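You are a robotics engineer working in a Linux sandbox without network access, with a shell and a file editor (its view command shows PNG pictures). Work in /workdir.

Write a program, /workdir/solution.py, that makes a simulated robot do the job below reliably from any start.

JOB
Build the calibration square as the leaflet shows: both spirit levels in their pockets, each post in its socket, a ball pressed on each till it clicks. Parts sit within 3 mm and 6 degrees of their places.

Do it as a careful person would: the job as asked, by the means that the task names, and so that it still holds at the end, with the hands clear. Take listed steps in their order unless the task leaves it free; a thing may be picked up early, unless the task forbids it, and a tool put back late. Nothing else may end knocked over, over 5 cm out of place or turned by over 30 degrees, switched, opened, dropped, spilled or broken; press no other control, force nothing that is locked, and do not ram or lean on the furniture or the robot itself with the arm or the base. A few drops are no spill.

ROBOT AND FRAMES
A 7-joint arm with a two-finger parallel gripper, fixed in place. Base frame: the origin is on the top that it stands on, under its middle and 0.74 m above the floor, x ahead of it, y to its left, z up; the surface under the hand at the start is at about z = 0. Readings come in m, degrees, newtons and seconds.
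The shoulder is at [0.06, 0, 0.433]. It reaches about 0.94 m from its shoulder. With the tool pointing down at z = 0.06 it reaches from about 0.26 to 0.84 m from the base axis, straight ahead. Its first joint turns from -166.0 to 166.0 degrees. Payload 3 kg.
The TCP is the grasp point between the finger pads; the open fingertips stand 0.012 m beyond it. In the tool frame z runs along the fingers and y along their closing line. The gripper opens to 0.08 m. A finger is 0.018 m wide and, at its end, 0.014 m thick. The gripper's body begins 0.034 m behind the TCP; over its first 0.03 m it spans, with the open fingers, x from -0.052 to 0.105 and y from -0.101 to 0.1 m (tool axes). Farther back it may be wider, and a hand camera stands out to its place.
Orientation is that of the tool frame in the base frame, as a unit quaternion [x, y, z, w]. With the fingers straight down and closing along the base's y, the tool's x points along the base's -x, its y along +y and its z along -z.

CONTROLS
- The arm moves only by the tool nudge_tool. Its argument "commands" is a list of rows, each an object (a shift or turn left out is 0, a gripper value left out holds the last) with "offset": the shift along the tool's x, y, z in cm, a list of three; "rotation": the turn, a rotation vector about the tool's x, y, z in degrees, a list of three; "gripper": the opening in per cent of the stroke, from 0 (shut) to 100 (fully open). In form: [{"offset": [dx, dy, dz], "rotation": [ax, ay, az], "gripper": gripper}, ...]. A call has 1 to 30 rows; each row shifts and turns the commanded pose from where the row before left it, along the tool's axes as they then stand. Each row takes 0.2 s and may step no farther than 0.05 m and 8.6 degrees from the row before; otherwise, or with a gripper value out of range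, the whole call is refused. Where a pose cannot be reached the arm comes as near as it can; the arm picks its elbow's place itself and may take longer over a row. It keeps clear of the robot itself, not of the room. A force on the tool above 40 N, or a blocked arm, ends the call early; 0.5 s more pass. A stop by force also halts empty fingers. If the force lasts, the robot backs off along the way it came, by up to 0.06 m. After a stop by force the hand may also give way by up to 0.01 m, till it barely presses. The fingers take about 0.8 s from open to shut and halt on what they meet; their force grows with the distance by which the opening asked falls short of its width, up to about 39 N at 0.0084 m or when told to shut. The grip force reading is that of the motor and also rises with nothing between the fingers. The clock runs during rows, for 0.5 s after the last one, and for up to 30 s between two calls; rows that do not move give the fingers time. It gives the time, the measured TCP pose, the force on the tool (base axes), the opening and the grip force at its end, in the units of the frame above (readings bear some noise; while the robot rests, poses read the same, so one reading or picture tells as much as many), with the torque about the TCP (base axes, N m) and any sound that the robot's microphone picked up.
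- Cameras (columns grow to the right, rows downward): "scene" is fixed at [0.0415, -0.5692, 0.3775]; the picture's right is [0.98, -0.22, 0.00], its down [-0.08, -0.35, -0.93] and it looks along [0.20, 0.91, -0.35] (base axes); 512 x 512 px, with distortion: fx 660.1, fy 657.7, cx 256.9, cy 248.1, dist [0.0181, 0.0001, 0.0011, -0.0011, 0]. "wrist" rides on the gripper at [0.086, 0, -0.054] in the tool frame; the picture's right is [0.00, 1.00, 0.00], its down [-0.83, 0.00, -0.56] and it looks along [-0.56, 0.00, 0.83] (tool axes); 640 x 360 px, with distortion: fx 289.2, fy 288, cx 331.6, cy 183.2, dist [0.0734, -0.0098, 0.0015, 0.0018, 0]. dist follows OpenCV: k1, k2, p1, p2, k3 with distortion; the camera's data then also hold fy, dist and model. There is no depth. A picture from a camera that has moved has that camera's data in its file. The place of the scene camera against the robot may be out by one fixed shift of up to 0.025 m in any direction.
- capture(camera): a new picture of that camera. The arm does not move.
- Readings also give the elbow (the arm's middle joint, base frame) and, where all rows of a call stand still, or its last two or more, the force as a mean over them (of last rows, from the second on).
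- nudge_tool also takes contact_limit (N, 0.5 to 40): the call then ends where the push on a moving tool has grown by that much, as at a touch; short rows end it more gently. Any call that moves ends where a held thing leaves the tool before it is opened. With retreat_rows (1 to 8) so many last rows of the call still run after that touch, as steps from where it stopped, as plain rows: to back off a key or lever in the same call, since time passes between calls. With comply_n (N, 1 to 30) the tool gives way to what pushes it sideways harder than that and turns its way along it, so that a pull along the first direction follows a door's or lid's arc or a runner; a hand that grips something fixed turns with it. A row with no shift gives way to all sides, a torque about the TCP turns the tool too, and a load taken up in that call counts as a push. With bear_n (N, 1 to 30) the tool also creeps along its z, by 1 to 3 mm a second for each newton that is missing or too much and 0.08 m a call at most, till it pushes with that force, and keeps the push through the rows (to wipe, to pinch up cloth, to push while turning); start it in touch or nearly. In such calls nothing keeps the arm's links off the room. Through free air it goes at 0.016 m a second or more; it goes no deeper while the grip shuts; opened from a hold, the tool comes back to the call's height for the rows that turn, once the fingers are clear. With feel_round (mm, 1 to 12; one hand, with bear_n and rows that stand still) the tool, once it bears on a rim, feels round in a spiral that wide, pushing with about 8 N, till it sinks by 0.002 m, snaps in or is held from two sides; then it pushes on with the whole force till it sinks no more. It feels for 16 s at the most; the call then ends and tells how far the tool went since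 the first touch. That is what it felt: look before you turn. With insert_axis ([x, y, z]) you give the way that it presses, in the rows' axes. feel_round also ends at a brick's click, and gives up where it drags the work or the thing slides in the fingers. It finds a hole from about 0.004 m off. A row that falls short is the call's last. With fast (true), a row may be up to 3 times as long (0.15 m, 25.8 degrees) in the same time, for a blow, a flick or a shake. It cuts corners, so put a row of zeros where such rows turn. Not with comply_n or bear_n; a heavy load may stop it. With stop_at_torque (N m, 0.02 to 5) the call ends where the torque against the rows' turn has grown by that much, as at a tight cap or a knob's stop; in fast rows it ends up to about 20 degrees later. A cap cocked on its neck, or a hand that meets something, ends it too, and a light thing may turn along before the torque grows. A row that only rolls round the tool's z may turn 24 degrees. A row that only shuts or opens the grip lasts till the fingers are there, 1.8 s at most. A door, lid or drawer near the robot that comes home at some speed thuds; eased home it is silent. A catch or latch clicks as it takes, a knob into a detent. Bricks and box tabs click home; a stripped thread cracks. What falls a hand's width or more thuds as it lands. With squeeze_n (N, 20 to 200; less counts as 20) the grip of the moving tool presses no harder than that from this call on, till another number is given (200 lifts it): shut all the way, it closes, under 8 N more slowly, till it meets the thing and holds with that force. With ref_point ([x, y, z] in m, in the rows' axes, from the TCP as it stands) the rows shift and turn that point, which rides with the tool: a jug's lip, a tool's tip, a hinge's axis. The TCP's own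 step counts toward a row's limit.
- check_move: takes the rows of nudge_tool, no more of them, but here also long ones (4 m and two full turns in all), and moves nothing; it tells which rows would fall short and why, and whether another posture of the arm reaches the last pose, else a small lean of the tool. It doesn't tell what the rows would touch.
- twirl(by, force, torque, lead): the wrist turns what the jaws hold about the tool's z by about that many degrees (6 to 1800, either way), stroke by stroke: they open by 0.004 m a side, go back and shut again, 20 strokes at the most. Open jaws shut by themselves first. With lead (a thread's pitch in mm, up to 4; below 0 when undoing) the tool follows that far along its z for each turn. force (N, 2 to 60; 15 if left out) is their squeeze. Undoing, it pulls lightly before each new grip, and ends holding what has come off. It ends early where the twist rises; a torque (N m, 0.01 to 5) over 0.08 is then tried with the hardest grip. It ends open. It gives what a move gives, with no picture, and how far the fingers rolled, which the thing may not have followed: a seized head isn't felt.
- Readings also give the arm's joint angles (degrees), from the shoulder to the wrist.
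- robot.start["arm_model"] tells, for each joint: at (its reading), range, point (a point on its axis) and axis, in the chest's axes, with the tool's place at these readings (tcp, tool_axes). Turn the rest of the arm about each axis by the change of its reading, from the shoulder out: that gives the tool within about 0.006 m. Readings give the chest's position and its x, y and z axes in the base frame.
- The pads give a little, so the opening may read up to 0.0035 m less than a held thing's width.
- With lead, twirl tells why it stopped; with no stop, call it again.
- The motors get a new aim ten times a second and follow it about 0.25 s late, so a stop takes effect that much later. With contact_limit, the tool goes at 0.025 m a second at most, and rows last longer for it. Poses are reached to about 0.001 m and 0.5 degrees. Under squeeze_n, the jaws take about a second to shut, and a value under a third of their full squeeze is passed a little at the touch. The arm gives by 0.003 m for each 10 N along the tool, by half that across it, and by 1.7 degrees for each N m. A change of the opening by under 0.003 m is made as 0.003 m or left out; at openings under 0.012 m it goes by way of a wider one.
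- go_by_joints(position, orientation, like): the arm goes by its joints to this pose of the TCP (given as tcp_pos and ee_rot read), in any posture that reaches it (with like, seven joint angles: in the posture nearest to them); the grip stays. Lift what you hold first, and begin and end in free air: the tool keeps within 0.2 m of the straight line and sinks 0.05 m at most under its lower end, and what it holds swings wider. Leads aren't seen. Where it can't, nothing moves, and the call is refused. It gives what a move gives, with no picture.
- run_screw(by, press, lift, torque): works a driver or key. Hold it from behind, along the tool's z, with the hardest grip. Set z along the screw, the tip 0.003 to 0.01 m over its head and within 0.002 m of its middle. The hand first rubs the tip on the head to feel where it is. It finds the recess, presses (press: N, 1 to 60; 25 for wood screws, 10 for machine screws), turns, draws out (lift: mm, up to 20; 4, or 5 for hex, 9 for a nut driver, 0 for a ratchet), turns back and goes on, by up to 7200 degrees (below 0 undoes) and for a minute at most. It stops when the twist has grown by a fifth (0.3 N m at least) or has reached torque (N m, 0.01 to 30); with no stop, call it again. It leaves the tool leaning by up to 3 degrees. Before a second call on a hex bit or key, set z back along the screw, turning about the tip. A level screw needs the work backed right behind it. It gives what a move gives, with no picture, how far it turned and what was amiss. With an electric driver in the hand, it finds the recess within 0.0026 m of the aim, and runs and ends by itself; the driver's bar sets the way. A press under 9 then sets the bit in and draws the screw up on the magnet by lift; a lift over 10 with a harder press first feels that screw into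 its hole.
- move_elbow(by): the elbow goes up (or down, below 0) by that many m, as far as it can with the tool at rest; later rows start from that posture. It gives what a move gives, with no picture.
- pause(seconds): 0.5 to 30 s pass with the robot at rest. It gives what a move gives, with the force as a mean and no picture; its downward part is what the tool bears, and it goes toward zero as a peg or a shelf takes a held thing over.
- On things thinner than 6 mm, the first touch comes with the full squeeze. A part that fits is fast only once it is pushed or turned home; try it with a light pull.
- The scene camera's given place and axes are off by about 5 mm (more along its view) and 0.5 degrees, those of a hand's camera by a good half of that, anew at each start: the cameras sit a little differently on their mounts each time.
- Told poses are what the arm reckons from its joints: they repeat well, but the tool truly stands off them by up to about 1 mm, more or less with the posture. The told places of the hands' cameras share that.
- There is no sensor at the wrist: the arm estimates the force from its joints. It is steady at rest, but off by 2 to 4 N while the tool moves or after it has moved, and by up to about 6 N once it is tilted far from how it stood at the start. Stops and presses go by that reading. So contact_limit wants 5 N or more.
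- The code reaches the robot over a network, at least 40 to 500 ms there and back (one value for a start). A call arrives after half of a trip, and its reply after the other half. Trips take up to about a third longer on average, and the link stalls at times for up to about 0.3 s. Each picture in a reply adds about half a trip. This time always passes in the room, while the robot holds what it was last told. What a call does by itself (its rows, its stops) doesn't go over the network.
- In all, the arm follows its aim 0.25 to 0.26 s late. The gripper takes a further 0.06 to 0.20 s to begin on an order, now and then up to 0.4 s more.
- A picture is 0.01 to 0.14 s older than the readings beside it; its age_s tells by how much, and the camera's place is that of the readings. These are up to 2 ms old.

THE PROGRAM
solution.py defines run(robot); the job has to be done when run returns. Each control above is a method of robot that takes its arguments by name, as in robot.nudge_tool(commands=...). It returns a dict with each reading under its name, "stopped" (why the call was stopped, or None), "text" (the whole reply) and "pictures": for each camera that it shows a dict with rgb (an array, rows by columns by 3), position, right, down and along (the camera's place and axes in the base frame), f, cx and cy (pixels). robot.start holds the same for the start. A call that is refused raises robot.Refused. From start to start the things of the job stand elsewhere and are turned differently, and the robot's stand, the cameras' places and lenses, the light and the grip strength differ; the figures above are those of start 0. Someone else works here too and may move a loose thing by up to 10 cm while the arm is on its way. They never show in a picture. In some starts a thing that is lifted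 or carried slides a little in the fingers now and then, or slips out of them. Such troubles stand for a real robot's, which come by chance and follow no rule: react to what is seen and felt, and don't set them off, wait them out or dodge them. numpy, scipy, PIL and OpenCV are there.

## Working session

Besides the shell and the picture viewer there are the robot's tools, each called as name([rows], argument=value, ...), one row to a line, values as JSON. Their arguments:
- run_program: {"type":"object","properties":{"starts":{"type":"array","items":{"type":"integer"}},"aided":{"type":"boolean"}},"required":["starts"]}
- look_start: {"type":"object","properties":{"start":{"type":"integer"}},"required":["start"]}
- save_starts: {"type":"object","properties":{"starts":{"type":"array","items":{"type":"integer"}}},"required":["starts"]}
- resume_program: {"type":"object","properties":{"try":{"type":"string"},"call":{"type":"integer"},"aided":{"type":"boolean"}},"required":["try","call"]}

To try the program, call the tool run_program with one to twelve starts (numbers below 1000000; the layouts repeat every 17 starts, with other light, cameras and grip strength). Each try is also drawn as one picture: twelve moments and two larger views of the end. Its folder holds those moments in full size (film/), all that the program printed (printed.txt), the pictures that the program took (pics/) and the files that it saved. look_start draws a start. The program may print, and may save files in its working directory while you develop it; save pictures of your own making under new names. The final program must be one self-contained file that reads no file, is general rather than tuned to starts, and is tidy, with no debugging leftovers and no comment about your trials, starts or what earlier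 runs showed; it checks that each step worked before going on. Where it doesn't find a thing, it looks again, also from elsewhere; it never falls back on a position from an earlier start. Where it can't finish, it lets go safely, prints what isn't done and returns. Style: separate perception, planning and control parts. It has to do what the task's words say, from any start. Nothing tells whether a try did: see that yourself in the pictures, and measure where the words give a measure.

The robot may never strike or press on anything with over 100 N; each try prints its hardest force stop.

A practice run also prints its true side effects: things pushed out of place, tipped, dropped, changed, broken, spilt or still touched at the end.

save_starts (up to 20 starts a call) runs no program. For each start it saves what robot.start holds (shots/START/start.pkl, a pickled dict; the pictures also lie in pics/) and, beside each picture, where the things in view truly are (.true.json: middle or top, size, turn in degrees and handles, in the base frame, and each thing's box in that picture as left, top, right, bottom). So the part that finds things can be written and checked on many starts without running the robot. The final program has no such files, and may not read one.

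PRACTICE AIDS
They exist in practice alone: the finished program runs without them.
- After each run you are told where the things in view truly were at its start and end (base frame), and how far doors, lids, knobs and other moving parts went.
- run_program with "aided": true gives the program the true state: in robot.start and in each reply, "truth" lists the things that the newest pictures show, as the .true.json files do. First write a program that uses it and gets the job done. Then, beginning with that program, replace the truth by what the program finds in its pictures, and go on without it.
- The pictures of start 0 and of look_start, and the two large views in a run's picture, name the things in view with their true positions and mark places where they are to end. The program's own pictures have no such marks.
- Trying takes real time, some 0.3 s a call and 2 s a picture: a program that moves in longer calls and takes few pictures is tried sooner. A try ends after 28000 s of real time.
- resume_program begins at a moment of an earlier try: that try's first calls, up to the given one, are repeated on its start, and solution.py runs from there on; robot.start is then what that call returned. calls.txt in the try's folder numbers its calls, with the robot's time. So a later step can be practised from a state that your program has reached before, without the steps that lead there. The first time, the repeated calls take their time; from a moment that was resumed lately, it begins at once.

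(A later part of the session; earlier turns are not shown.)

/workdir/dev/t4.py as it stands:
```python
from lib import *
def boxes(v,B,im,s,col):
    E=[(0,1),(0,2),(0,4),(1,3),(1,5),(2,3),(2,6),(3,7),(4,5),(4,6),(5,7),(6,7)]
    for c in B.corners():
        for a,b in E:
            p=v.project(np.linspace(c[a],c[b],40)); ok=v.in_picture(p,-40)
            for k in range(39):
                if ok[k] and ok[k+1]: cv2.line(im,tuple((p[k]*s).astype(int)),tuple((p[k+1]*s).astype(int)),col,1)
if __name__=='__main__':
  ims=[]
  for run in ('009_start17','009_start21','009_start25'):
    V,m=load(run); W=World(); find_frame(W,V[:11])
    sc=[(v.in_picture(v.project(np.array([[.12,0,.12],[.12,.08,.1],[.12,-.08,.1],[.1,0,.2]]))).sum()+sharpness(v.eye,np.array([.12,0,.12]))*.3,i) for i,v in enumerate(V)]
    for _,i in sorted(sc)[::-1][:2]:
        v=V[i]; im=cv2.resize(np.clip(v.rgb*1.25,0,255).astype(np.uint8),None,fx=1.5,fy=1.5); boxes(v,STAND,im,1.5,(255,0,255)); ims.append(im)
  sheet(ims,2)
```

```bash
cd /workdir/dev; cat src/44_grasping.py src/50_control.py
```

```text
# ----- How to take a part and put it down -----

TILTS = np.radians([0, 8, -8, 15, -15, 20, -20, 25, -25, 30, -30, 36, 42, 47])
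STEEPEST_PUT = np.radians(48)
JAW_ROOM, TIGHT_JAW_ROOM = 0.004, 0.002
ENTRY_ROOM = 0.008
HOVER = 0.11
LEVEL_DROP = 0.0025
BATCHES = (0, 0.5, 1.2, 2.5, 4, 99)

# A tool pose at which the fingers shut on a part or let it go, the part's pose between them, and how far they open.
Grasp = namedtuple("Grasp", "tool seat opening doubt")


@dataclass
class Approach:
    """The tool's way to a grasp: from its hover, down along `rise`, and last straight down by `lift`."""
    cost: float
    tool: np.ndarray
    opening: float
    hold: Hold
    lift: float
    rise: np.ndarray
    joints: np.ndarray
    place: Place = None

    def stop(self, share):
        """The tool's pose on that way: 0 is just clear of the grasp, 1 is the hover."""
        return shifted(self.tool, self.lift * UP + share * self.rise)


def grip_lines(part):
    """Where a part can be gripped: a point, the heading of the closing line, and how much less sure that is than the best."""
    T, all_round = part.pose, np.radians(np.arange(0, 180, 15))
    if part.kind == "level":
        lines = [(apply(T, x * EX), k, (x / 0.013) ** 2) for k in (1, 2) for x in (0, -0.007, 0.007, -0.013, 0.013)] + [(T[:3, 3], 0, 1.0)]
        return [(point, np.arctan2(T[1, k], T[0, k]), doubt) for point, k, doubt in lines if abs(T[2, k]) < 0.45]
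    across = np.arctan2(T[0, 2], -T[1, 2])
    if part.kind == "ball":
        return [(T[:3, 3] + aside * flat_pose(0, 0, 0, across + turn)[:3, 1], across + turn, 2 * abs(np.sin(turn) * np.sin(lean_of(T))) + 2.5 * bool(aside))
                for turn in all_round for aside in (0, -0.0045, 0.0045)]
    return [(apply(T, (POST_LENGTH[part.colour] - below) * UP), across + turn, doubt)
            for turn in (all_round if abs(T[2, 2]) > 0.99 else [0]) for below, doubt in ((0.014, 0.0), (0.006, 0.3), (0.0, 1.0))]


def grasps(part):
    """The ways to grip a part with the fingertips just off what it lies on. A level on the table may be gripped askew; it turns into line."""
    floor, level = part.bottom_at(part.pose), part.kind == "level"
    skews = np.radians([0, -14, 14, -26, 26] if level and floor < BALL_BOARD_TOP / 2 else [0])
    options = product(grip_lines(part), (-1, 1), TILTS, skews, (0.002, 0.0052)[:1 + level])
    for (point, heading, doubt), side, tilt, skew, keep in options:
        tool = tool_pose(point, heading + skew + side * np.pi / 2, tilt)
        tool[2, 3] = max(point[2], floor + keep + FINGERTIP * np.cos(tilt) + 0.009 * abs(np.sin(tilt)))
        seat = pose(point, skew * UP) @ shifted(part.pose, -point)
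        width = Hold(part, inverse(tool) @ seat).width / np.cos(skew) + 0.022 * abs(np.tan(skew))
        yield Grasp(tool, seat, width + 2 * JAW_ROOM, doubt + 6 * abs(skew))
        if not skew:
            yield Grasp(tool, seat, width + 2 * TIGHT_JAW_ROOM, doubt + 1.5)


def slant_cost(tools):
    """Grows as the fingers leave the vertical, the more so with the camera low or with one finger low."""
    ahead, aside = np.arcsin(np.clip(tools[..., 2, 0], -1, 1)), np.arcsin(np.clip(tools[..., 2, 1], -1, 1))
    return (ahead / np.radians(np.where(ahead > 0, 34, 25))) ** 2 + (aside / np.radians(15)) ** 2


def crowding(boxes, paths, solids, least, enough):
    """A cost for each path of poses that grows as the boxes on it near a solid; without end under `least`."""
    moving = boxes.at(paths.reshape(-1, 4, 4))
    gaps = np.array([lowest(moving) * enough / 0.002] + [clearance(moving, solid) for solid in solids])
    gaps = gaps.reshape(len(gaps), *paths.shape[:2]).min(2)
    too_near = (gaps < least).any(0) | (lowest(moving).reshape(paths.shape[:2]).min(1) < least)
    return np.where(too_near, np.inf, (np.maximum(0, 1 - gaps / enough) ** 2).sum(0))


def rate_paths(world, part, tools, seats, shifts, opening):
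    """The cost of carrying each tool pose, and the part at its seat there, through its shifts; and the joints at the last."""
    solids = [STAND, world.wall] + [thing.body.at(thing.pose) for thing in world.things if thing.pose is not None and thing is not part]
    paths, carried = (shifted(np.repeat(poses[:, None], shifts.shape[1], 1), shifts) for poses in (tools, seats))
    marks = np.unique([0, shifts.shape[1] * 2 // 3, shifts.shape[1] - 1])
    joints, reached = (values.reshape(len(tools), len(marks), -1) for values in solve_joints(paths[:, marks].reshape(-1, 4, 4)))
    smooth = np.abs(np.diff(joints, axis=1)).max((1, 2), initial=0) < 0.7
    costs = np.where(reached.all((1, 2)) & smooth, posture_cost(joints).max(1), np.inf)
    checks = [lambda k: 2.0 * crowding(PALM, paths[k], solids, 0.003, 0.025),
              lambda k: 1.5 * crowding(finger_boxes(opening), paths[k], solids, 0.0005, 0.008),
              lambda k: np.where(arm_clearance(joints[k].reshape(-1, 7), world.solids(part)).reshape(k.sum(), -1).min(1) < 0.012, np.inf, 0)]
    if shifts.shape[1] > 3:
        checks.append(lambda k: crowding(part.body, carried[k, 3:], solids, 0.0, 0.008))
    for check in checks:
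        free = np.isfinite(costs)
        if free.any():
            costs[free] += check(free)
    return costs, joints[:, -1]


def approaches(world, part, options, lift, avoided):
    """The free ways to these grasps, the cheapest first: back along the fingers, straight up, or up toward mid reach."""
    tools, seats, openings, doubts = map(np.array, zip(*options))
    costs = doubts + slant_cost(tools)
    costs += occluders(world, part).hide(apply(seats[0], part.body.poses[0, :3, 3]), (tools @ CAMERA_IN_TOOL)[:, :3, 3] + 0.03 * UP)
    for failed, blame in avoided:
        unlike = np.linalg.norm((tools - failed)[:, :3] * (1, 1, 1, 12), axis=(1, 2))
        costs += np.where(unlike < 0.2, blame, min(blame, 2.0) * (unlike < 0.5))
    chances = 0 if part.kind == "ball" and lean_of(seats[0]) > np.radians(45) else Hold.chances
    out = (tools[:, :3, 3] - SHOULDER) * (1, 1, 0)
    rises = (-tools[:, :3, 2], np.tile(UP, (len(tools), 1)), unit(UP + 0.6 * unit(0.5 * unit(out) - out)))
    shares, ways = np.array([0, 0, 0, 0.15, 0.3, 0.5, 0.75, 1])[:, None], []
    for opening in np.unique(openings.round(3)):
        k = np.flatnonzero(openings.round(3) == opening)
        k = k[np.isfinite(rate_paths(world, part, tools[k], seats[k], np.zeros((len(k), 1, 3)), opening)[0])]
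        for extra, rise in zip((0.0, 0.2, 0.4), rises) if len(k) else ():
            shifts = np.array([0, 0.5, 1, 1, 1, 1, 1, 1])[:, None] * lift * UP + shares * HOVER * rise[k, None]
            path_costs, joints = rate_paths(world, part, tools[k], seats[k], shifts, opening)
            ways += [Approach(costs[i] + cost + extra, tools[i], opening, Hold(part, inverse(tools[i]) @ seats[i], chances), lift, HOVER * rise[i], posture)
                     for i, cost, posture in zip(k, path_costs, joints) if np.isfinite(costs[i] + cost)]
    return sorted(ways, key=lambda way: way.cost)


def ways_to_take(world, part, avoided):
    """Yields ever less likely ways to take a part, in batches, each with the least that the batch can cost."""
    options = list(grasps(part))
    if options:
        tools = np.array([grasp.tool for grasp in options])
        least = np.array([grasp.doubt for grasp in options]) + slant_cost(tools)
        least[clearance(PALM.at(tools), part.body.at(part.pose)) < 0.004] = np.inf
        in_hole = part.kind == "post" and lean_of(part.pose) < np.radians(20)
        lift = ENTRY_ROOM + (SPIGOT if in_hole else PIN if part.pose[2, 3] > BAR_TOP + 0.006 else 0)
        for low, high in zip(BATCHES, BATCHES[1:]):
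            batch = [grasp for grasp, cost in zip(options, least) if low <= cost < high]
            yield approaches(world, part, batch, lift, avoided) if batch else []


def way_to_put(world, hold, place, avoided, limit=np.inf):
    """The cheapest way to bring a held part into a place, if there is one that costs less than `limit`."""
    pocket = hold.part.kind == "level" and place.holder is not None
    seat = shifted(place.pose, pocket * LEVEL_DROP * UP)
    seats = [displaced(seat, np.append(np.zeros(3), yaw * UP)) for yaw in np.radians(np.arange(0, 360, 180 if pocket else 15))]
    options = [Grasp(seat @ inverse(hold.offset), seat, hold.width + 2 * TIGHT_JAW_ROOM + 0.003, 0.0) for seat in seats]
    if (place.parts and hold.chances <= 0) or -options[0].tool[2, 2] < np.cos(STEEPEST_PUT) or slant_cost(options[0].tool) >= limit:
        return None
    ways = approaches(world, hold.part, options, ENTRY_ROOM + place.depth, avoided)
    return replace(ways[0], place=place) if ways and ways[0].cost < limit else None


def free_spots(world, count=3):
    """Roomy places among the things on the table, at a good reach."""
    known = np.array([thing.middle[:2] for thing in world.things if thing.pose is not None] + [(0, 0)], np.float32)
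    points = ground_grid(world.frame.pose[:3, 3], 0.5, 0.02, 0.0).reshape(-1, 3)
    points = points[[cv2.pointPolygonTest(cv2.convexHull(known), tuple(point[:2]), False) > 0 for point in points]]
    merit = (np.minimum(world.solids().distance(points), 0.09) + 0.5 * np.minimum(world.tall_solids().distance(points + 0.1 * UP), 0.2)
             - 0.2 * np.abs(np.linalg.norm((points - SHOULDER)[:, :2], axis=1) - 0.55))
    spots = []
    while len(points) and len(spots) < count:
        spots.append(points[merit.argmax()])
        apart = np.linalg.norm(points - spots[-1], axis=1) > 0.08
        points, merit = points[apart], merit[apart]
    return spots


def stopovers(world, hold, spots):
    """Places where a held part can be set down to be gripped anew, each with the cost of what is then left to do."""
    part, options = hold.part, []
    if part.kind == "post" and world.post_board.pose is not None:
        holes = [Place("a hole of the board", [], world.post_board, pose((x, 0, POST_BOARD_TOP)), SPIGOT) for x in BOARD_STATIONS]
        options += [(0.0, hole) for hole in holes if world.solids(world.post_board, part).distance(hole.pose[None, :3, 3])[0] > 0.01]
    for tilt in TILTS:
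        T = tool_pose((0, 0, 0), 0, tilt) @ hold.offset
        T[:3, 3] = 0
        if {"ball": True, "post": abs(T[2, 2]) < 0.15, "level": np.abs(T[2, 1:3]).max() > 0.93}[part.kind]:
            T[2, 3] = 0.001 - part.bottom_at(T)
            options += [(6 * lean_of(T), Place("a free spot on the table", [], None, shifted(T, spot), 0.0)) for spot in spots]
    return sorted(options, key=lambda option: option[0])


def way_to_stopover(world, hold, spots, avoided, limit=np.inf):
    """The cheapest way to set a held part down, if there is one that costs less than `limit`."""
    best = None
    for left_to_do, place in stopovers(world, hold, spots):
        way = way_to_put(world, hold, place, avoided, limit - left_to_do)
        if way is not None:
            best = replace(way, cost=way.cost + left_to_do)
            limit = best.cost
    return best


def plan_pick(world, place, avoided):
    """The way to take a part that brings it to the place at the least cost; to a stopover if none leads there."""
    loose = [part for part in place.parts if part.pose is not None and part.place is None]
    best, least, distinct = None, np.inf, {}

    def weigh(ways, onward):
        nonlocal best, least
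        for way in ways:
            put = onward(way.hold, least - way.cost) if way.cost < least else None
            if put is not None:
                best, least = way, way.cost + put.cost

    for bound, batches in zip(BATCHES[1:], zip_longest(*(ways_to_take(world, part, avoided) for part in loose), fillvalue=[])):
        fresh = {}
        for way in sorted(sum(batches, []), key=lambda way: way.cost):
            key = tuple(np.round(np.append(way.hold.offset[:3, 3] / 0.001, way.hold.offset[:3, 2] / 0.04)))
            if key not in distinct or way.cost < distinct[key].cost:
                distinct[key] = fresh[key] = way
        weigh(fresh.values(), lambda hold, limit: way_to_put(world, hold, place, avoided, limit))
        if least < bound + 1:
            break
    if best is None:
        spots = free_spots(world)
        weigh(sorted(distinct.values(), key=lambda way: way.cost), lambda hold, limit: way_to_stopover(world, hold, spots, avoided, limit))
    return best


# =============================================================================================
# Control
# =============================================================================================

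class Setback(Exception):
    """A step did not work out; the job looks at how things stand and tries again. `blame` adds to the cost of the way taken."""
    blame = 3.0


class Mismatch(Setback):
    """Things have been seen to lie otherwise than planned; the job only has to plan anew."""
    blame = 0.0


class Unreachable(Mismatch):
    """The arm cannot go the way that was planned."""
    blame = np.inf


class Arm:
    """The robot's controls in terms of tool poses in the base frame."""

    MAX_ROWS = 30

    def __init__(self, robot):
        self.robot = robot
        self.reply = robot.start
        self.aim = self.tool
        self.camera = Camera()
        self.clicks = 0

    @property
    def tool(self):
        return pose(self.reply["tcp_pos"], Rotation.from_quat(self.reply["ee_rot"]).as_rotvec())

    @property
    def joints(self):
        return np.radians(self.reply["joint angles"])

    @property
    def opening(self):
        return self.reply["grip_width"]

    @property
    def force(self):
        return np.array(self.reply.get("mean force", self.reply["ft_force"]))

    def _send(self, control, **arguments):
        """Makes one call; tells whether it ran to its end."""
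        try:
            self.reply = getattr(self.robot, control)(**arguments)
        except self.robot.Refused as refusal:
            raise Unreachable(f"the robot refused: {refusal}") from None
        self.clicks += sum(line.startswith("heard") and ("snap" in line or "click" in line) for line in self.reply["text"].splitlines())
        return not self.reply["stopped"] and "out of reach" not in self.reply["text"]

    def look(self):
        """A new view. It also tells where the tool is, more finely than the readings; later moves count from there."""
        view = self.camera.view(self.robot.capture(camera="wrist")["pictures"]["wrist"], self.opening)
        self.aim = view.tool
        return view

    def follow(self, route, goal):
        """Goes by the joints through the postures of a route, in short legs, and ends at the pose `goal`."""
        stops = [self.joints]
        for posture in route:
            legs = int(np.ceil(np.max(np.abs(posture - stops[-1]) / np.radians([45, 35, 60, 45, 90, 60, 200]))))
            if np.abs(posture - stops[-1]).max() > np.radians(1):
                stops += list(np.linspace(stops[-1], posture, legs + 1)[1:])
        tools = [link_frames(posture)[-1] for posture in stops[1:-1]] + [goal]
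        for posture, tool in zip(stops[1:] or stops, tools):
            arrived = self._send("go_by_joints", position=tool[:3, 3].tolist(), like=np.degrees(posture).tolist(),
                                 orientation=Rotation.from_matrix(tool[:3, :3]).as_quat().tolist())
            self.aim = tool if arrived else self.tool
            if not arrived:
                raise Setback(f"the arm stopped on its way: {self.reply['stopped']}")

    def _rows(self, goals, step):
        rows = []
        for start, goal in zip([self.aim, *goals], goals):
            turn, shift = turn_between(start, goal), goal[:3, 3] - start[:3, 3]
            count = int(max(1, np.ceil(np.linalg.norm(shift) / step), np.ceil(np.linalg.norm(turn) / np.radians(5))))
            rows += [{"offset": (100 * shift / count @ (start @ pose(turn=turn * k / count))[:3, :3]).tolist(),
                      "rotation": np.degrees(turn / count).tolist()} for k in range(count)]
        return rows

    def can_slide(self, *goals):
        return "would fall short: row" not in self.robot.check_move(commands=self._rows(goals, 0.015)[:self.MAX_ROWS])["text"]

    def slide(self, *goals, step=0.015, touch=None):
        """Moves the tool along straight lines, `step` per row; tells whether it got through untouched."""
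        rows, limit = self._rows(goals, step), {} if touch is None else {"contact_limit": touch}
        for first in range(0, len(rows), self.MAX_ROWS):
            if not self._send("nudge_tool", commands=rows[first:first + self.MAX_ROWS], **limit):
                self.aim = self.tool
                return False
        self.aim = goals[-1]
        return True

    def feel_round(self):
        """Bears down lightly and feels round in a spiral till the held part sinks into its hole."""
        self.slide(shifted(self.aim, -0.001 * UP))
        self._send("nudge_tool", commands=[{}] * 5, bear_n=4, feel_round=4, insert_axis=(-UP @ self.aim[:3, :3]).tolist())
        self.aim = self.tool

    def grip(self, opening):
        self._send("nudge_tool", commands=[{"gripper": 100 * min(opening / STROKE, 1)}])
```

```bash
cd /workdir/dev; cat src/52_hand.py src/60_job.py
```

```text
class Hand:
    """Takes parts and puts them in, steering by the wrist camera. Each step raises a Setback if it did not work."""

    NEAR = 0.25
    TOUCH, BUMP, HARDEST_PRESS = 6.0, 10.0, 34.0
    HOPS = 0.0015 * np.array([(1, 0), (-1, 0), (0, 1), (0, -1), (1, 1), (1, -1), (-1, 1), (-1, -1), (2, 0), (-2, 0)])
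    ROUTE_MARGINS = (0.024, 0.015, 0.008)
    SAFE_HEIGHT = 0.2

    def __init__(self, arm, world):
        self.arm, self.world = arm, world
        self.way = None

    def travel(self, joints, tool):
        for margin in self.ROUTE_MARGINS:
            route = plan_route(self.arm.joints, joints, hand_boxes(self.world, self.arm.opening), obstacles(self.world), margin)
            if route is not None:
                return self.arm.follow(route, tool)
        raise Unreachable("there is no free route")

    def rise(self):
        """Goes up to where the hand is over all parts, wherever they may be."""
        if self.arm.tool[2, 3] < self.SAFE_HEIGHT - 0.01:
            joints = raised_posture(self.arm.joints, self.SAFE_HEIGHT)
            self.travel(joints, link_frames(joints)[-1])

    def look(self):
        """A view past the held part, whose seat in the fingers is measured anew."""
        self.check_hold()
        view, hold = self.arm.look(), self.world.hold
        if hold is not None:
            fit = fit_hold(view, hold)
            hold.offset = fit.pose if fit.support > 0.3 else hold.offset
        return view.past(hold)

    def check_hold(self):
        hold = self.world.hold
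        if hold is not None and self.arm.opening < hold.width / 2:
            hold.part.last_seen, self.world.hold = self.arm.tool[:3, 3], None
            raise Setback(f"the {hold.part.name} slipped out of the fingers")

    def _expect(self, things, view):
        """Sees that these things are still where they were."""
        gone = [thing for thing in things if is_gone(self.world, thing, view)]
        for thing in gone:
            if thing.place is None:
                thing.forget()
        if gone:
            raise Setback(f"the {gone[0].name} is no longer where it was")

    def _arrive(self, way):
        """Goes to the hover of a way, and sees there that the loose things round it have not been moved."""
        self.travel(way.joints, way.stop(1))
        self.way, view = way, self.look()
        loose = [thing for thing in self.world.things if thing.pose is not None and thing.place is None and thing is not self.world.leaflet]
        self._expect([thing for thing in loose if np.linalg.norm(thing.middle - way.tool[:3, 3]) < 0.2], view)
        if not self.arm.can_slide(way.stop(0), way.tool):
            raise Unreachable("the arm cannot go down here")
        return view

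    def _lower(self, *goals):
        if not self.arm.slide(*goals, touch=self.BUMP):
            self.check_hold()
            raise Setback("the hand met something on its way down")

    def _follow(self, thing, views):
        """Tracks a thing; gives the motion that carries its old pose into the new one."""
        before, fit = thing.pose, track(self.world, thing, views)
        if fit.support < 0.25:
            if thing.place is None:
                thing.forget()
            raise Setback(f"the {thing.name} is not where it seemed to be")
        thing.pose = fit.pose
        if thing is self.world.frame:
            self.world.settle()
        return fit.pose @ inverse(before)

    def _steer(self, tool):
        """Moves the end of the present way, as long as its plan still holds."""
        if gap_between(tool, self.way.tool) > 0.007 or np.linalg.norm(turn_between(tool, self.way.tool)) > np.radians(8):
            raise Mismatch("things lie otherwise than planned")
        self.way = replace(self.way, tool=tool)

    def take(self, way):
        arm, part = self.arm, way.hold.part
        arm.grip(way.opening)
        views = [self._arrive(way)]
        self._steer(self._follow(part, views) @ self.way.tool)
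        self._lower(self.way.stop(self.NEAR))
        views.append(self.look())
        self._expect([part], views[-1])
        self._steer(self._follow(part, views) @ self.way.tool)
        if not lies_as_thought(self.world, part, views):
            raise Mismatch(f"the {part.name} is turned otherwise than it seemed")
        self._lower(self.way.stop(0), self.way.tool)
        views.append(self.look())
        self._steer(self._follow(part, views) @ self.way.tool)
        miss = (inverse(arm.aim) @ self.way.tool)[:3, 3]
        if abs(miss[1]) > 0.0006:
            self._lower(arm.aim @ pose(miss[1] * EY))
        offset = inverse(arm.aim) @ self.way.tool @ way.hold.offset
        arm.grip(0)
        if not -0.004 < arm.opening - way.hold.width < 0.003:
            part.forget()
            raise Setback(f"the fingers did not shut on the {part.name}")
        part.pose, self.world.hold = None, replace(way.hold, offset=offset)
        self.back_off()
        self.look()

    def put(self, way):
        place, hold, part = way.place, self.world.hold, way.hold.part
        seat = inverse(place.pose) @ way.tool @ way.hold.offset
        views = [self._arrive(way)]
        for share in (self.NEAR, 0, None):
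            if place.holder is not None:
                self._expect([place.holder], views[-1])
                self._follow(place.holder, views)
            self._steer(place.pose @ seat @ inverse(hold.offset))
            if share is not None:
                self._lower(self.way.stop(share))
                views.append(self.look())
        hold.chances -= 1
        self._insert(part, place)
        self.arm.grip(way.opening)
        part.pose, self.world.hold = place.pose @ seat, None
        if part in place.parts:
            part.pose, part.place = place.pose, place
        self.back_off()
        if part.place is place and sits_at(self.world, part, place, self.look()) is False:
            raise Setback(f"the {part.name} does not seem to sit right")

    def _insert(self, part, place):
        """Lowers the held part till it stands, feeling for the hole if it stands too high; a ball is then pressed onto its pin."""
        arm, seat, clicks = self.arm, self.way.tool, self.arm.clicks
        bottom = shifted(seat, -0.002 * UP if place.depth > 0.005 else 0)

        def sunk():
            self.check_hold()
            return arm.tool[2, 3] - seat[2, 3] < (min(0.8 * place.depth, 0.006) if place.depth else 0.004)

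        arm.slide(bottom, step=0.0015, touch=self.TOUCH)
        if part.kind == "ball" and place.depth:
            first_touch, ahead = arm.aim, flat_pose(0, 0, 0, yaw_of(seat))[:3, :2]
            for hop in self.HOPS:
                if sunk():
                    break
                over = shifted(first_touch, ahead @ hop + 0.003 * UP)
                arm.slide(shifted(arm.aim, 0.003 * UP), over, step=0.002)
                arm.slide(shifted(over, (bottom - over)[2, 3] * UP), step=0.002, touch=self.TOUCH)
        elif place.depth and not sunk():
            arm.feel_round()
        if not sunk():
            raise Setback(f"the {part.name} did not go in")
        if part.kind == "ball" and place.depth:
            self._press(clicks)

    def _press(self, clicks_before):
        """Presses straight down, a little harder each time, till it clicks. The arm gives twice as much along the tool as across."""
        arm = self.arm
        axes = arm.aim[:3, :3]
        push = -0.002 * axes @ ((0.5, 0.5, 1) * (UP @ axes))
        for _ in range(10):
            if arm.clicks > clicks_before or arm.force[2] > self.HARDEST_PRESS or not arm.slide(shifted(arm.aim, push)):
                break
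        if arm.clicks == clicks_before:
            raise Setback("the ball did not click")

    def back_off(self):
        """Goes back along the present way to its hover, with the fingers open unless they hold a part."""
        way, self.way, arm = self.way, None, self.arm
        if way is not None:
            if self.world.hold is None and arm.opening < way.opening - 0.003:
                arm.grip(way.opening)
            rise = way.stop(0)[2, 3] - arm.aim[2, 3]
            arm.slide(*([shifted(arm.aim, rise * UP)] if rise > 0 else []), way.stop(1), step=0.008)
        self.check_hold()


# =============================================================================================
# The job
# =============================================================================================

class Job:
    """Looks the table over, fills the places in the leaflet's order, and checks the work."""

    LOOKS_A_ROUND, ROUNDS = 3, 6
    TRIES_A_PLACE = 15

    def __init__(self, robot):
        self.arm, self.world = Arm(robot), World()
        self.hand = Hand(self.arm, self.world)
        self.avoided = []
        self.tries = dict.fromkeys(self.world.places, 0)

    @contextmanager
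    def noting_setbacks(self, doing):
        try:
            yield
        except Setback as setback:
            print(f"{doing}: {setback}.")

    def survey(self):
        """Looks all round from high up, then from wherever that tells most."""
        views, tools = [self.arm.look()], panorama(self.arm.tool)
        self.arm.slide(shifted(self.arm.aim, (tools[0] - self.arm.aim)[:3, 3]), step=0.04)
        for tool, joints, reached in zip(tools, *solve_joints(np.array(tools))):
            with self.noting_setbacks("Looking round"):
                if reached:
                    self.arm.follow([joints], tool)
                    views.append(self.arm.look())
        update_world(self.world, views, calibrate=True)
        self.search([], self.world.things, views)

    def search(self, hints, wanted, survey_views=None):
        """Looks from one new place after another, near the hints first, till the wanted things and those just lost are found."""
        world, arm, surveying = self.world, self.arm, survey_views is not None
        if world.hold is None and arm.opening < STROKE - 0.005:
            arm.grip(STROKE)
        views = survey_views or [arm.look().past(world.hold)]
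        for done in range(self.ROUNDS):
            lost = [thing for thing in world.missing if thing in wanted or thing.last_seen is not None]
            if done > surveying and not lost:
                break
            where = hints + [thing.last_seen for thing in lost if thing.last_seen is not None]
            for lookout in plan_looks(world, views, where if done < self.ROUNDS // 2 else [], arm.joints, self.LOOKS_A_ROUND):
                with self.noting_setbacks("Looking round"):
                    self.hand.travel(lookout.joints, lookout.tool)
                    views.append(self.hand.look())
            update_world(world, views, calibrate=surveying)
        for thing in world.things:
            thing.last_seen = None

    def open_places(self):
        """The places that are still to fill and whose holders stand ready, in their order."""
        return [place for place in self.world.places if place.occupant is None and place.ready and self.tries[place] < self.TRIES_A_PLACE]

    def work_at(self, place):
        """Brings a part to the place, or a step nearer to it."""
        world = self.world
        if world.hold is None:
            way = plan_pick(world, place, self.avoided)
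            if way is None:
                self.tries[place] += self.TRIES_A_PLACE // 3
                raise Setback("no part for it is in reach")
            self.attempt(self.hand.take, way)
        way = way_to_put(world, world.hold, place, self.avoided) if world.hold.part in place.parts else None
        if way is not None:
            self.attempt(self.hand.put, way)
        else:
            self.set_down()
            self.search([self.arm.tool[:3, 3]], [])

    def set_down(self):
        way = way_to_stopover(self.world, self.world.hold, free_spots(self.world), self.avoided)
        if way is None:
            raise Setback("there is nowhere to put the part")
        self.attempt(self.hand.put, way)

    def attempt(self, step, way):
        """Takes a step along a way; a way that fails is shunned from then on."""
        try:
            step(way)
        except Setback as setback:
            self.avoided.append((way.tool, setback.blame))
            raise

    def build(self):
        while self.open_places():
            place = self.open_places()[0]
            self.tries[place] += 1
            try:
                self.work_at(place)
            except Setback as setback:
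                print(f"At {place.name}: {setback}.")
                self.recover(place, setback)

    def recover(self, place, setback):
        """Backs off and, unless all is plain, looks how things stand."""
        spot = self.arm.tool[:3, 3]
        with self.noting_setbacks("Backing off"):
            self.hand.back_off()
            if isinstance(setback, Mismatch):
                return
            self.hand.rise()
        self.search([spot], place.parts + [place.holder])

    def let_go(self):
        """Sets down whatever is still in the hand, and takes the hand away."""
        for _ in range(3):
            with self.noting_setbacks("Letting go"):
                self.hand.back_off()
                if self.world.hold is not None:
                    self.set_down()
                self.hand.rise()
                return

    def run(self):
        self.survey()
        while self.open_places():
            self.build()
            self.search([place.occupant.middle for place in self.world.places if place.occupant and place.ready], [])
        self.let_go()
        for place in self.world.places:
            if place.occupant is None or not place.ready:
                print(f"Not done: {place.name}.")


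def run(robot):
    Job(robot).run()
```

```bash
cd /workdir/dev; cat d5.py; cat st.py; cat lib.py; cat ed.py; cat logwrap.py; cat build.py; cat tr.sh
```

```text
from st import *
import lib
W,d=state('020_start5',214); p=W.posts['green']; pl=W.places[5]; print(p.pose[:3,3],p.pose[:3,2],pl.pose[:3,3])
ways=sum(ways_to_take(W,p,[]),[]); print(len(ways))
seen=set()
for w in ways:
    key=tuple(np.round(np.append(w.hold.offset[:3,3]/.001,w.hold.offset[:3,2]/.04)))
    if key in seen: continue
    seen.add(key)
    t=pl.pose@inverse(w.hold.offset); tilt=np.degrees(np.arcsin(t[2,0]))
    if abs(tilt)<67:
        lib.STEEPEST_PUT=np.radians(70)
        print(desc(w),'| put tilt %.0f'%tilt,desc(way_to_put(W,w.hold,pl,[])))
# state(run,call): the try's own world at that call, as a World of the present source; also joints and the latest views
from lib import *
import replay as _r, io, contextlib
np.set_printoptions(precision=4,suppress=True,linewidth=160)
def state(run,call):
    f=f'/tmp/st_{run}_{call}.pkl'
    if not os.path.exists(f):
        with contextlib.redirect_stdout(io.StringIO()): G,J,V,L=_r.replay(run,call,None,False)
        w=J.world; h=w.hold
        pickle.dump(dict(poses=[t.pose for t in w.things],places=[t.place and w.places.index(t.place) for t in w.things],hold=h and (w.things.index(h.part),h.offset),joints=J.arm.joints,opening=J.arm.opening,mount=J.arm.camera.mount,avoided=J.avoided),open(f,'wb'))
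    d=pickle.load(open(f,'rb')); W=World()
    for t,T,p in zip(W.things,d['poses'],d['places']): t.pose=T; t.place=None if p is None else W.places[p]
    if W.leaflet.pose is not None: W.wall=wall_behind(W.leaflet.pose)
    if d['hold']: W.hold=Hold(W.things[d['hold'][0]],d['hold'][1])
    return W,d
def views_of(run,d):
    V,m=load(run); m[:]=d['mount']; return {r['call']:v for v,r in zip(V,cam.views(run))}
def desc(w): return 'None' if w is None else 'c%.1f at %s yaw %d t%d o%d r%d j%s'%(w.cost,w.tool[:3,3].round(3),np.degrees(yaw_of(w.tool)),round(np.degrees(np.arcsin(w.tool[2,0]))),w.opening*1e3,np.degrees(np.arccos(min(1,w.rise[2]/HOVER))),np.degrees(w.joints).round())
import sys,os,time,pickle,glob
os.chdir('/workdir/dev'); sys.path.insert(0,'/workdir/dev')
for f in sorted(glob.glob('src/*.py')): exec(compile(open(f).read(),f,'exec'))
import cam, truth
def load(run):
    C=Camera(); return [C.view(v,v['last']['grip_width']) for v in cam.views(run)],C.mount
def draw(v,items,s=2,blockers=Boxes()):
    im=cv2.resize(np.clip(v.rgb*1.25,0,255).astype(np.uint8),None,fx=s,fy=s,interpolation=cv2.INTER_CUBIC)
    for outs,T in items:
        if T is None: continue
        for sh,n,p,nn in visible_contours(v,outs,T,blockers):
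            for u in v.project(apply(T,p)): cv2.circle(im,tuple(np.round((u+.5)*s-.5).astype(int)),0 if s<3 else 1,(255,0,255),-1)
    return im
def sheet(ims,cols,name='a.png'):
    h=max(i.shape[0] for i in ims);w=max(i.shape[1] for i in ims)
    ims=[cv2.copyMakeBorder(i,0,h-i.shape[0],0,w-i.shape[1],0) for i in ims]
    while len(ims)%cols: ims.append(ims[0]*0)
    cv2.imwrite('/workdir/dev/'+name,np.vstack([np.hstack(ims[i:i+cols]) for i in range(0,len(ims),cols)])[...,::-1])
import re
def sub(f,old,new):
    p='/workdir/dev/src/'+f+'.py'; s=open(p).read()
    assert s.count(old)==1,(f,s.count(old),old[:60])
    open(p,'w').write(s.replace(old,new))
def func(f,name,new,indent=''):
    """replace a def (or class) by name"""
    p='/workdir/dev/src/'+f+'.py'; L=open(p).read().split('\n')
    k=[i for i,l in enumerate(L) if re.match(indent+r'(def|class) '+name+r'\b',l)]; assert len(k)==1,(f,name,k)
    a=k[0]; b=a+1
    while b<len(L) and (not L[b].strip() or len(L[b])-len(L[b].lstrip())>len(indent)): b+=1
    while not L[b-1].strip(): b-=1
    if not new:
        while b<len(L)-1 and not L[b].strip(): b+=1
    L[a:b]=new.strip('\n').split('\n') if new else []
    open(p,'w').write('\n'.join(L))
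def meth(f,name,new): func(f,name,new,'    ')
import pickle, time, traceback
class Logged:
    def __init__(s,r): s._r=r; s.start=r.start; s.Refused=r.Refused; s.log=[('start',{},r.start)]
    def __getattr__(s,n):
        f=getattr(s._r,n)
        def call(**k):
            try: r=f(**k)
            except s.Refused as e:
                s.log.append((n,k,{'refused':str(e)})); raise
            s.log.append((n,k,r))
            if len(s.log)>MAXCALLS: raise RuntimeError('too many calls')
            return r
        return call
MAXCALLS=900
TRACE=[]
def tr(*a): TRACE.append('%4d '%(len(LOG.log)-1)+' '.join(map(str,a)))
def mm(v): return np.round(np.asarray(v)*1e3,1)
def dg(v): return np.round(np.degrees(v),1)
def spy(owner,name,after):
    f=owner[name] if isinstance(owner,dict) else getattr(owner,name)
    def g(*a,**k):
        t=time.process_time()
        try: r=f(*a,**k)
        except Setback as e: tr(name,'SETBACK',e); raise
        o=after(r,*a,**k)
        if o: tr(name,o,'' if time.process_time()-t<2 else '(%.0fs)'%(time.process_time()-t))
        return r
    if isinstance(owner,dict): owner[name]=g
    else: setattr(owner,name,g)
def dway(w): return 'None' if w is None else '%s c%.1f at %s yaw %d tilt %d open %d rise %d -> %s'%(w.hold.part.name,w.cost,w.tool[:3,3].round(3),dg(yaw_of(w.tool)),dg(np.arcsin(w.tool[2,0])),w.opening*1e3,dg(np.arccos(min(1,w.rise[2]/HOVER))),w.place and w.place.name)
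G=globals()
spy(G,'track',lambda r,w,t,v:'%s n%d sup %.2f seen %.2f d %s turn %s'%(t.name,len(v),r.support,r.seen,mm((r.pose-t.pose)[:3,3]),dg(turn_between(t.pose,r.pose))))
spy(G,'fit_hold',lambda r,v,h:'sup %.2f seen %.2f d %s turn %s'%(r.support,r.seen,mm((r.pose-h.offset)[:3,3]),dg(h.offset[:3,:3]@turn_between(h.offset,r.pose))))
spy(G,'update_world',lambda r,w,v,**k:'%d views missing %s'%(len(v),[t.name for t in w.missing]))
spy(G,'is_gone',lambda r,w,t,v:r and t.name)
spy(Thing,'forget',lambda r,s:s.name)
spy(Arm,'feel_round',lambda r,s:str(s.reply['stopped'])[:90])
spy(G,'plan_pick',lambda r,*a:dway(r))
spy(Hand,'take',lambda r,s,w:'done width %.1f'%(s.arm.opening*1e3))
spy(Hand,'put',lambda r,s,w:'done '+dway(w))
spy(Hand,'_insert',lambda r,s,p,pl:'off %s F %s'%(mm((s.arm.tool-s.way.tool)[:3,3]),s.arm.force))
_run=run
def run(robot):
    global LOG
    L=LOG=Logged(robot); t=time.time()
    try: _run(L)
    except Exception: print(traceback.format_exc()[-900:])
    finally:
        for n,k,r in L.log:
            for p in r.get('pictures',{}).values(): p['rgb']=cv2.imencode('.png',p['rgb'])[1]
        pickle.dump(L.log,open('log.pkl','wb')); open('trace.txt','w').write('\n'.join(TRACE)+'\n')
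        print('real %.0f s cpu %.0f s calls %d'%(time.time()-t,time.process_time(),len(L.log)))
#!/usr/bin/env python3
# build.py [extra files...]: concatenates src/*.py (+ extras) into ../solution.py
import glob,sys,os
os.chdir(os.path.dirname(os.path.abspath(__file__)))
s=''.join(open(f).read() for f in sorted(glob.glob('src/*.py')))
for f in sys.argv[1:]: s+='\n'+open(f).read()
open('../solution.py','w').write(s.rstrip('\n')+'\n')
print(len(s.splitlines()),'lines')
#!/bin/bash
# tr.sh run from to
awk -v a=$2 -v b=$3 '$1>=a && $1<=b' ../runs/$1/trace.txt | grep -v "sits_at.*None" | cut -c1-${4:-140}
```

```bash
cd /workdir/dev; cat truth.py | head -50; cat p1.py | head -40; ls /tmp/st_* /tmp/holds_*; OMP_NUM_THREADS=1 timeout 500 python d5.py 2>&1 | cut -c1-200 | head -40
```

```text
import json,glob,numpy as np
def layout(i):
    out=[]
    for k in range(i%17,200,17):
      for f in sorted(glob.glob(f'/workdir/shots/{k}/pics/*.true.json')):
        for t in json.load(open(f))['things']:
            if not any(o['name']==t['name'] and np.linalg.norm(np.subtract(o['centre'],t['centre']))<.004 for o in out): out.append(t)
    return out
# single-view support and fill of true and absent levels and posts
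from ds import *
def job(run):
    s=int(run.split('start')[1]); V=dataset(run); out=[]; state=None; rng=np.random.default_rng(0)
    for v in V:
        W=world_of(v,s)
        if W.frame.pose is None or W.post_board.pose is None: continue
        for p in W.levels+list(W.posts.values()):
            if p.pose is None or (v.width<.02 and np.linalg.norm(p.middle-v.tool[:3,3])<.05): continue
            bl=occluders(W,p)
            if sharpness(v.eye,p.middle)<.4: continue
            alt=[pose(h) for h in post_holes(W)] if p.kind=='post' else [pl.pose for pl in W.places[:2]]
            alt=[T for T in alt if all(q.pose is None or gap_between(q.pose,T)>.02 for q in W.parts)]
            for tf,T in [(True,p.pose)]+[(False,T) for T in alt[:0] or ([alt[rng.integers(len(alt))]] if alt and v.width>.02 else [])]:
                m=apply(T,p.body.poses[0,:3,3])
                if not v.sees(m[None],bl,8)[0] or sharpness(v.eye,m)<.4: continue
                f=fit_outlines([v],p.outlines[:1],*resting_pose(W,p,T),bl,(6,4,2.5,2)); fill=colour_fill([v],p,[f.pose],bl)[0]
                u=v.project(m); im=cv2.resize(cv2.getRectSubPix(draw(v,[(p.outlines[:1],f.pose)],2,bl),(128,128),tuple(map(float,2*u))),(128,128))
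                cv2.putText(im,'%s:%d %s'%(run[9:],v.call,p.colour),(1,10),0,.38,(255,255,0),1);cv2.putText(im,'s%.2f f%.2f v%.1f'%(f.support,fill,f.seen),(1,22),0,.38,(255,255,0),1)
                if f.seen>.35: out.append((tf,p.kind,f.support,fill,im,gap_between(f.pose,T)))
    return out
if __name__=='__main__':
    from multiprocessing import Pool
    R=sum(Pool(2).map(job,sys.argv[1:] or RUNS[4:-2]+['015_start11','015_start12']),[]); ims=[]
    for kind in ('post','level'):
        for tf in (True,False):
            r=[x for x in R if x[0]==tf and x[1]==kind]; q=[0,1,5,50] if tf else [50,95,99,100]
            print(kind,tf,len(r),'sup',np.percentile([x[2] for x in r],q).round(2),'fill',np.percentile([x[3] for x in r],q).round(2),'gap',np.percentile([x[5]*1e3 for x in r],[50,90,99]).round(1))
            ims+=[x[4] for x in sorted(r,key=lambda x:x[3]*(1 if tf else -1))[:10]]
            if not tf: ims+=[x[4] for x in sorted(r,key=lambda x:-x[2])[:10]]
    sheet(ims,10)
/tmp/holds_016_start0.pkl
/tmp/holds_016_start1.pkl
/tmp/holds_016_start2.pkl
/tmp/holds_016_start3.pkl
/tmp/holds_018_start10.pkl
/tmp/holds_018_start11.pkl
/tmp/holds_018_start6.pkl
/tmp/holds_018_start7.pkl
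/tmp/holds_018_start8.pkl
/tmp/holds_018_start9.pkl
/tmp/st_016_start0_48.pkl
/tmp/st_016_start3_107.pkl
/tmp/st_016_start4_31.pkl
/tmp/st_016_start5_335.pkl
/tmp/st_019_start15_206.pkl
/tmp/st_020_start5_214.pkl
[ 0.4929 -0.1792  0.0073] [-0.8633  0.5047  0.0045] [ 0.5833 -0.0615  0.0318]
262
c2.0 at [ 0.455 -0.157  0.018] yaw 149 t25 o20 r24 j[-25.  31.   1. 122.   3.  51.   5.] | put tilt 65 None
c2.0 at [ 0.462 -0.161  0.018] yaw 149 t25 o20 r0 j[-24.  26.   2. 131.   3.  48.   5.] | put tilt 65 None
c2.5 at [ 0.455 -0.157  0.018] yaw 149 t30 o20 r0 j[-25.  27.   2. 128.   4.  54.   4.] | put tilt 60 None
c2.8 at [ 0.462 -0.161  0.018] yaw -30 t-25 o20 r0 j[ -24.   26.    2.  131.    3.   48. -175.] | put tilt -65 None
c2.6 at [ 0.455 -0.157  0.018] yaw -30 t-25 o20 r24 j[ -25.   31.    1.  122.    3.   51. -175.] | put tilt -65 None
c2.7 at [ 0.45  -0.154  0.018] yaw 149 t25 o20 r24 j[-25.  31.   1. 124.   3.  50.   5.] | put tilt 65 None
c3.2 at [ 0.45  -0.154  0.018] yaw 149 t30 o20 r0 j[-25.  27.   2. 130.   4.  53.   4.] | put tilt 60 None
c3.2 at [ 0.45  -0.154  0.018] yaw -30 t-25 o20 r24 j[ -25.   31.    1.  124.    3.   50. -175.] | put tilt -65 None
c3.6 at [ 0.455 -0.157  0.018] yaw -30 t-30 o20 r0 j[ -25.   27.    2.  128.    4.   54. -176.] | put tilt -60 None
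c4.0 at [ 0.45  -0.154  0.018] yaw 149 t36 o20 r0 j[-25.  30.   2. 125.   4.  61.   4.] | put tilt 54 None
c4.0 at [ 0.45  -0.154  0.018] yaw -30 t-30 o20 r0 j[ -25.   27.    2.  130.    4.   53. -176.] | put tilt -60 None
```

```bash
cd /workdir/dev; cat ds.py; grep -l "plan_pick" *.py; cat t7.py | head -50
```

```text
# dataset(run): views with the mount calibrated on the survey, each with the truth that held then
from lib import *
import json
def survey_count(V):
    for i,v in enumerate(V):
        if v['last']['grip_width']<.07: return i
    return len(V)
def dataset(run):
    raw=cam.views(run); V,m=load(run); f=f'/workdir/runs/{run}/world.pkl'
    if not os.path.exists(f):
        W=World(); n=survey_count(raw)
        for k in sorted({min(n,5),min(n,8),min(n,11),n}):
            if W.frame.pose is None: find_frame(W,V[1:k+1],True)
            else: W.frame.pose=fit_outlines(V[1:k+1],W.frame.outlines,W.frame.pose,[0.004,0.004,0.0003,0,0,0.03],STAND,(5,3,2),calibrate=True).pose
        pickle.dump(m.copy(),open(f,'wb'))
    m[:]=pickle.load(open(f,'rb'))
    for v,r in zip(V,raw): v.truth=r['truth']; v.call=r['call']; v.width=r['last']['grip_width']
    return V
def world_of(v,s):
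    """the true world at a view: layout, overridden by the view's truth"""
    from tw import true_world
    W=true_world(s)
    if not v.truth: return W
    lv=list(W.levels); bl=list(W.balls)
    for p in W.parts: p.pose=None
    for t in v.truth:
        c=np.array(t['centre']); a=np.radians(t['yaw']); n=t['name']; T=flat_pose(c[0],c[1],0,a)
        if 'frame' in n: W.frame.pose=T@pose((-.11,-.0675,0))
        elif n=='ball board': W.ball_board.pose=T
        elif n=='post board': W.post_board.pose=T
        elif 'level' in n: lv.pop().pose=shifted(T,c[2]*UP)
        elif 'marker' in n: b=bl.pop(); b.pose=pose((c[0],c[1],c[2]+.0005)); b.tilt=t['tilt']
        elif 'post' in n and t['tilt']<8: p=W.posts[n.split()[0]]; p.pose=pose((c[0],c[1],t['foot_top_z'][0]+SPIGOT))
    return W
RUNS=[os.path.basename(r) for a in ('007*','009*','010*') for r in sorted(glob.glob('/workdir/runs/'+a))]
if __name__=='__main__':
    from multiprocessing import Pool
    def job(r): V=dataset(r); return r,len(V),sum(v.truth is not None for v in V),(V[0].mount*1e3).round(1)
    for o in Pool(2).imap(job,sys.argv[1:] or RUNS): print(*o)
d2.py
d4.py
logwrap.py
tw.py
from t4 import *
ims=[]
pts=np.array([[.06,0,.15],[.06,-.1,.11],[-.05,0,.11]])
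c=[]
for i in range(34):
    s=cam.start(i); v=View(s['pictures']['scene'],s['pictures']['scene']['rgb'],np.zeros(6),.08)
    c.append((v.in_picture(v.project(pts)).sum()-np.linalg.norm(v.eye-pts[0]),i,v))
for _,i,v in sorted(c,key=lambda t:-t[0])[:6]:
    im=cv2.resize(v.rgb.astype(np.uint8),None,fx=1.25,fy=1.25); boxes(v,Boxes(STAND.poses[:3],STAND.halves[:3]),im,1.25,(255,0,255)); cv2.putText(im,'%d %s'%(i,v.eye.round(2)),(5,25),0,.7,(255,0,0),2); ims.append(im)
sheet(ims,3)
```

```bash
cd /workdir/dev; cat tw.py; cat replay.py
```

```text
from lib import *
def true_world(i):
    W=World(); lv=list(W.levels); bl=list(W.balls)
    for t in truth.layout(i):
        c=np.array(t['centre']); a=np.radians(t['yaw']); n=t['name']; T=flat_pose(c[0],c[1],0,a)
        if 'frame' in n: W.frame.pose=T@pose((-.11,-.0675,0))
        elif n=='leaflet': W.leaflet.pose=T@pose((0,-.0955,0))
        elif n=='ball board': W.ball_board.pose=T
        elif n=='post board': W.post_board.pose=T
        elif 'level' in n: lv.pop().pose=shifted(T,.0075*UP)
        elif 'ball' in n: bl.pop().pose=pose((c[0],c[1],c[2]+.0005),UP*a)@pose(turn=np.radians(t['tilt'])*EY)
        elif 'post' in n: W.posts[n.split()[0]].pose=pose((c[0],c[1],.02))
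    return W
def desc(w): return 'c%.1f t%d o%d r%d'%(w.cost,round(np.degrees(np.arcsin(w.tool[2,0]))),w.opening*1e3,np.degrees(np.arccos(min(1,w.rise[2]/HOVER))))
def job(i):
    W=true_world(i); o=['%d missing %s'%(i,[t.name for t in W.missing])]; t0=time.time()
    for pl in W.places:
        if pl.holder in W.parts and pl.holder.place is None: continue
        for k in range(4):
            t=time.time(); w=plan_pick(W,pl,[])
            if w is None: o.append('%s: NONE %s'%(pl.name[4:],[p.pose[:3,3].round(3) for p in pl.parts if p.place is None and p.pose is not None])); break
            p=w.hold.part; p.pose=None
            u=way_to_put(W,w.hold,pl,[]) or way_to_stopover(W,w.hold,free_spots(W),[])
            p.pose=u.tool@w.hold.offset
            if w.cost+u.cost>3.5 or u.place is not pl: o.append('%s: %s | %s %s (%.0fs)'%(pl.name[4:],desc(w),desc(u),'' if u.place is pl else 'STAGE lean %.0f'%np.degrees(lean_of(p.pose)),time.time()-t))
            if u.place is pl: p.place=pl; p.pose=pl.pose; break
            p.pose[2,3]-=.001
    return '\n   '.join(o)+'  total %.0fs'%(time.time()-t0)
if __name__=='__main__':
    from multiprocessing import Pool
    for o in Pool(2).imap(job,[int(a) for a in sys.argv[1:]] or range(17)): print(o)
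# replay(run, upto): runs the try's own solution.py on its logged replies; returns the namespace, the Job, and all views by call
import pickle,cv2,numpy as np,re,sys,io,contextlib
class Stop(BaseException): pass
class Rob:
    class Refused(Exception): pass
    def __init__(s,L,upto): s.L=L; s.i=0; s.upto=upto; s.start=s.dec(L[0][2])
    def dec(s,r):
        for p in r.get('pictures',{}).values():
            if p['rgb'].ndim<3: p['rgb']=cv2.imdecode(p['rgb'],1)
        return r
    def __getattr__(s,n):
        def call(**k):
            s.i+=1
            if s.i>s.upto or s.i>=len(s.L): raise Stop
            m,kk,r=s.L[s.i]
            assert m==n,(s.i,m,n)
            if 'refused' in r: raise s.Refused(r['refused'])
            return s.dec(r)
        return call
def replay(run,upto,hook=None,keep=True):
    src=open(f'/workdir/runs/{run}/solution.py').read().split('import pickle, time, traceback')[0]
    G={'__name__':'__main__'}; exec(compile(src,'sol','exec'),G)
    L=pickle.load(open(f'/workdir/runs/{run}/log.pkl','rb')); R=Rob(L,upto); V={}
    look=G['Arm'].look
    def lk(s):
        v=look(s)
        if keep: V[R.i]=v
        v.truth=L[R.i][2].get('truth'); return v
    G['Arm'].look=lk
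    if hook: hook(G,R)
    J=G['Job'](R)
    try: J.run()
    except Stop: pass
    return G,J,V,L
```

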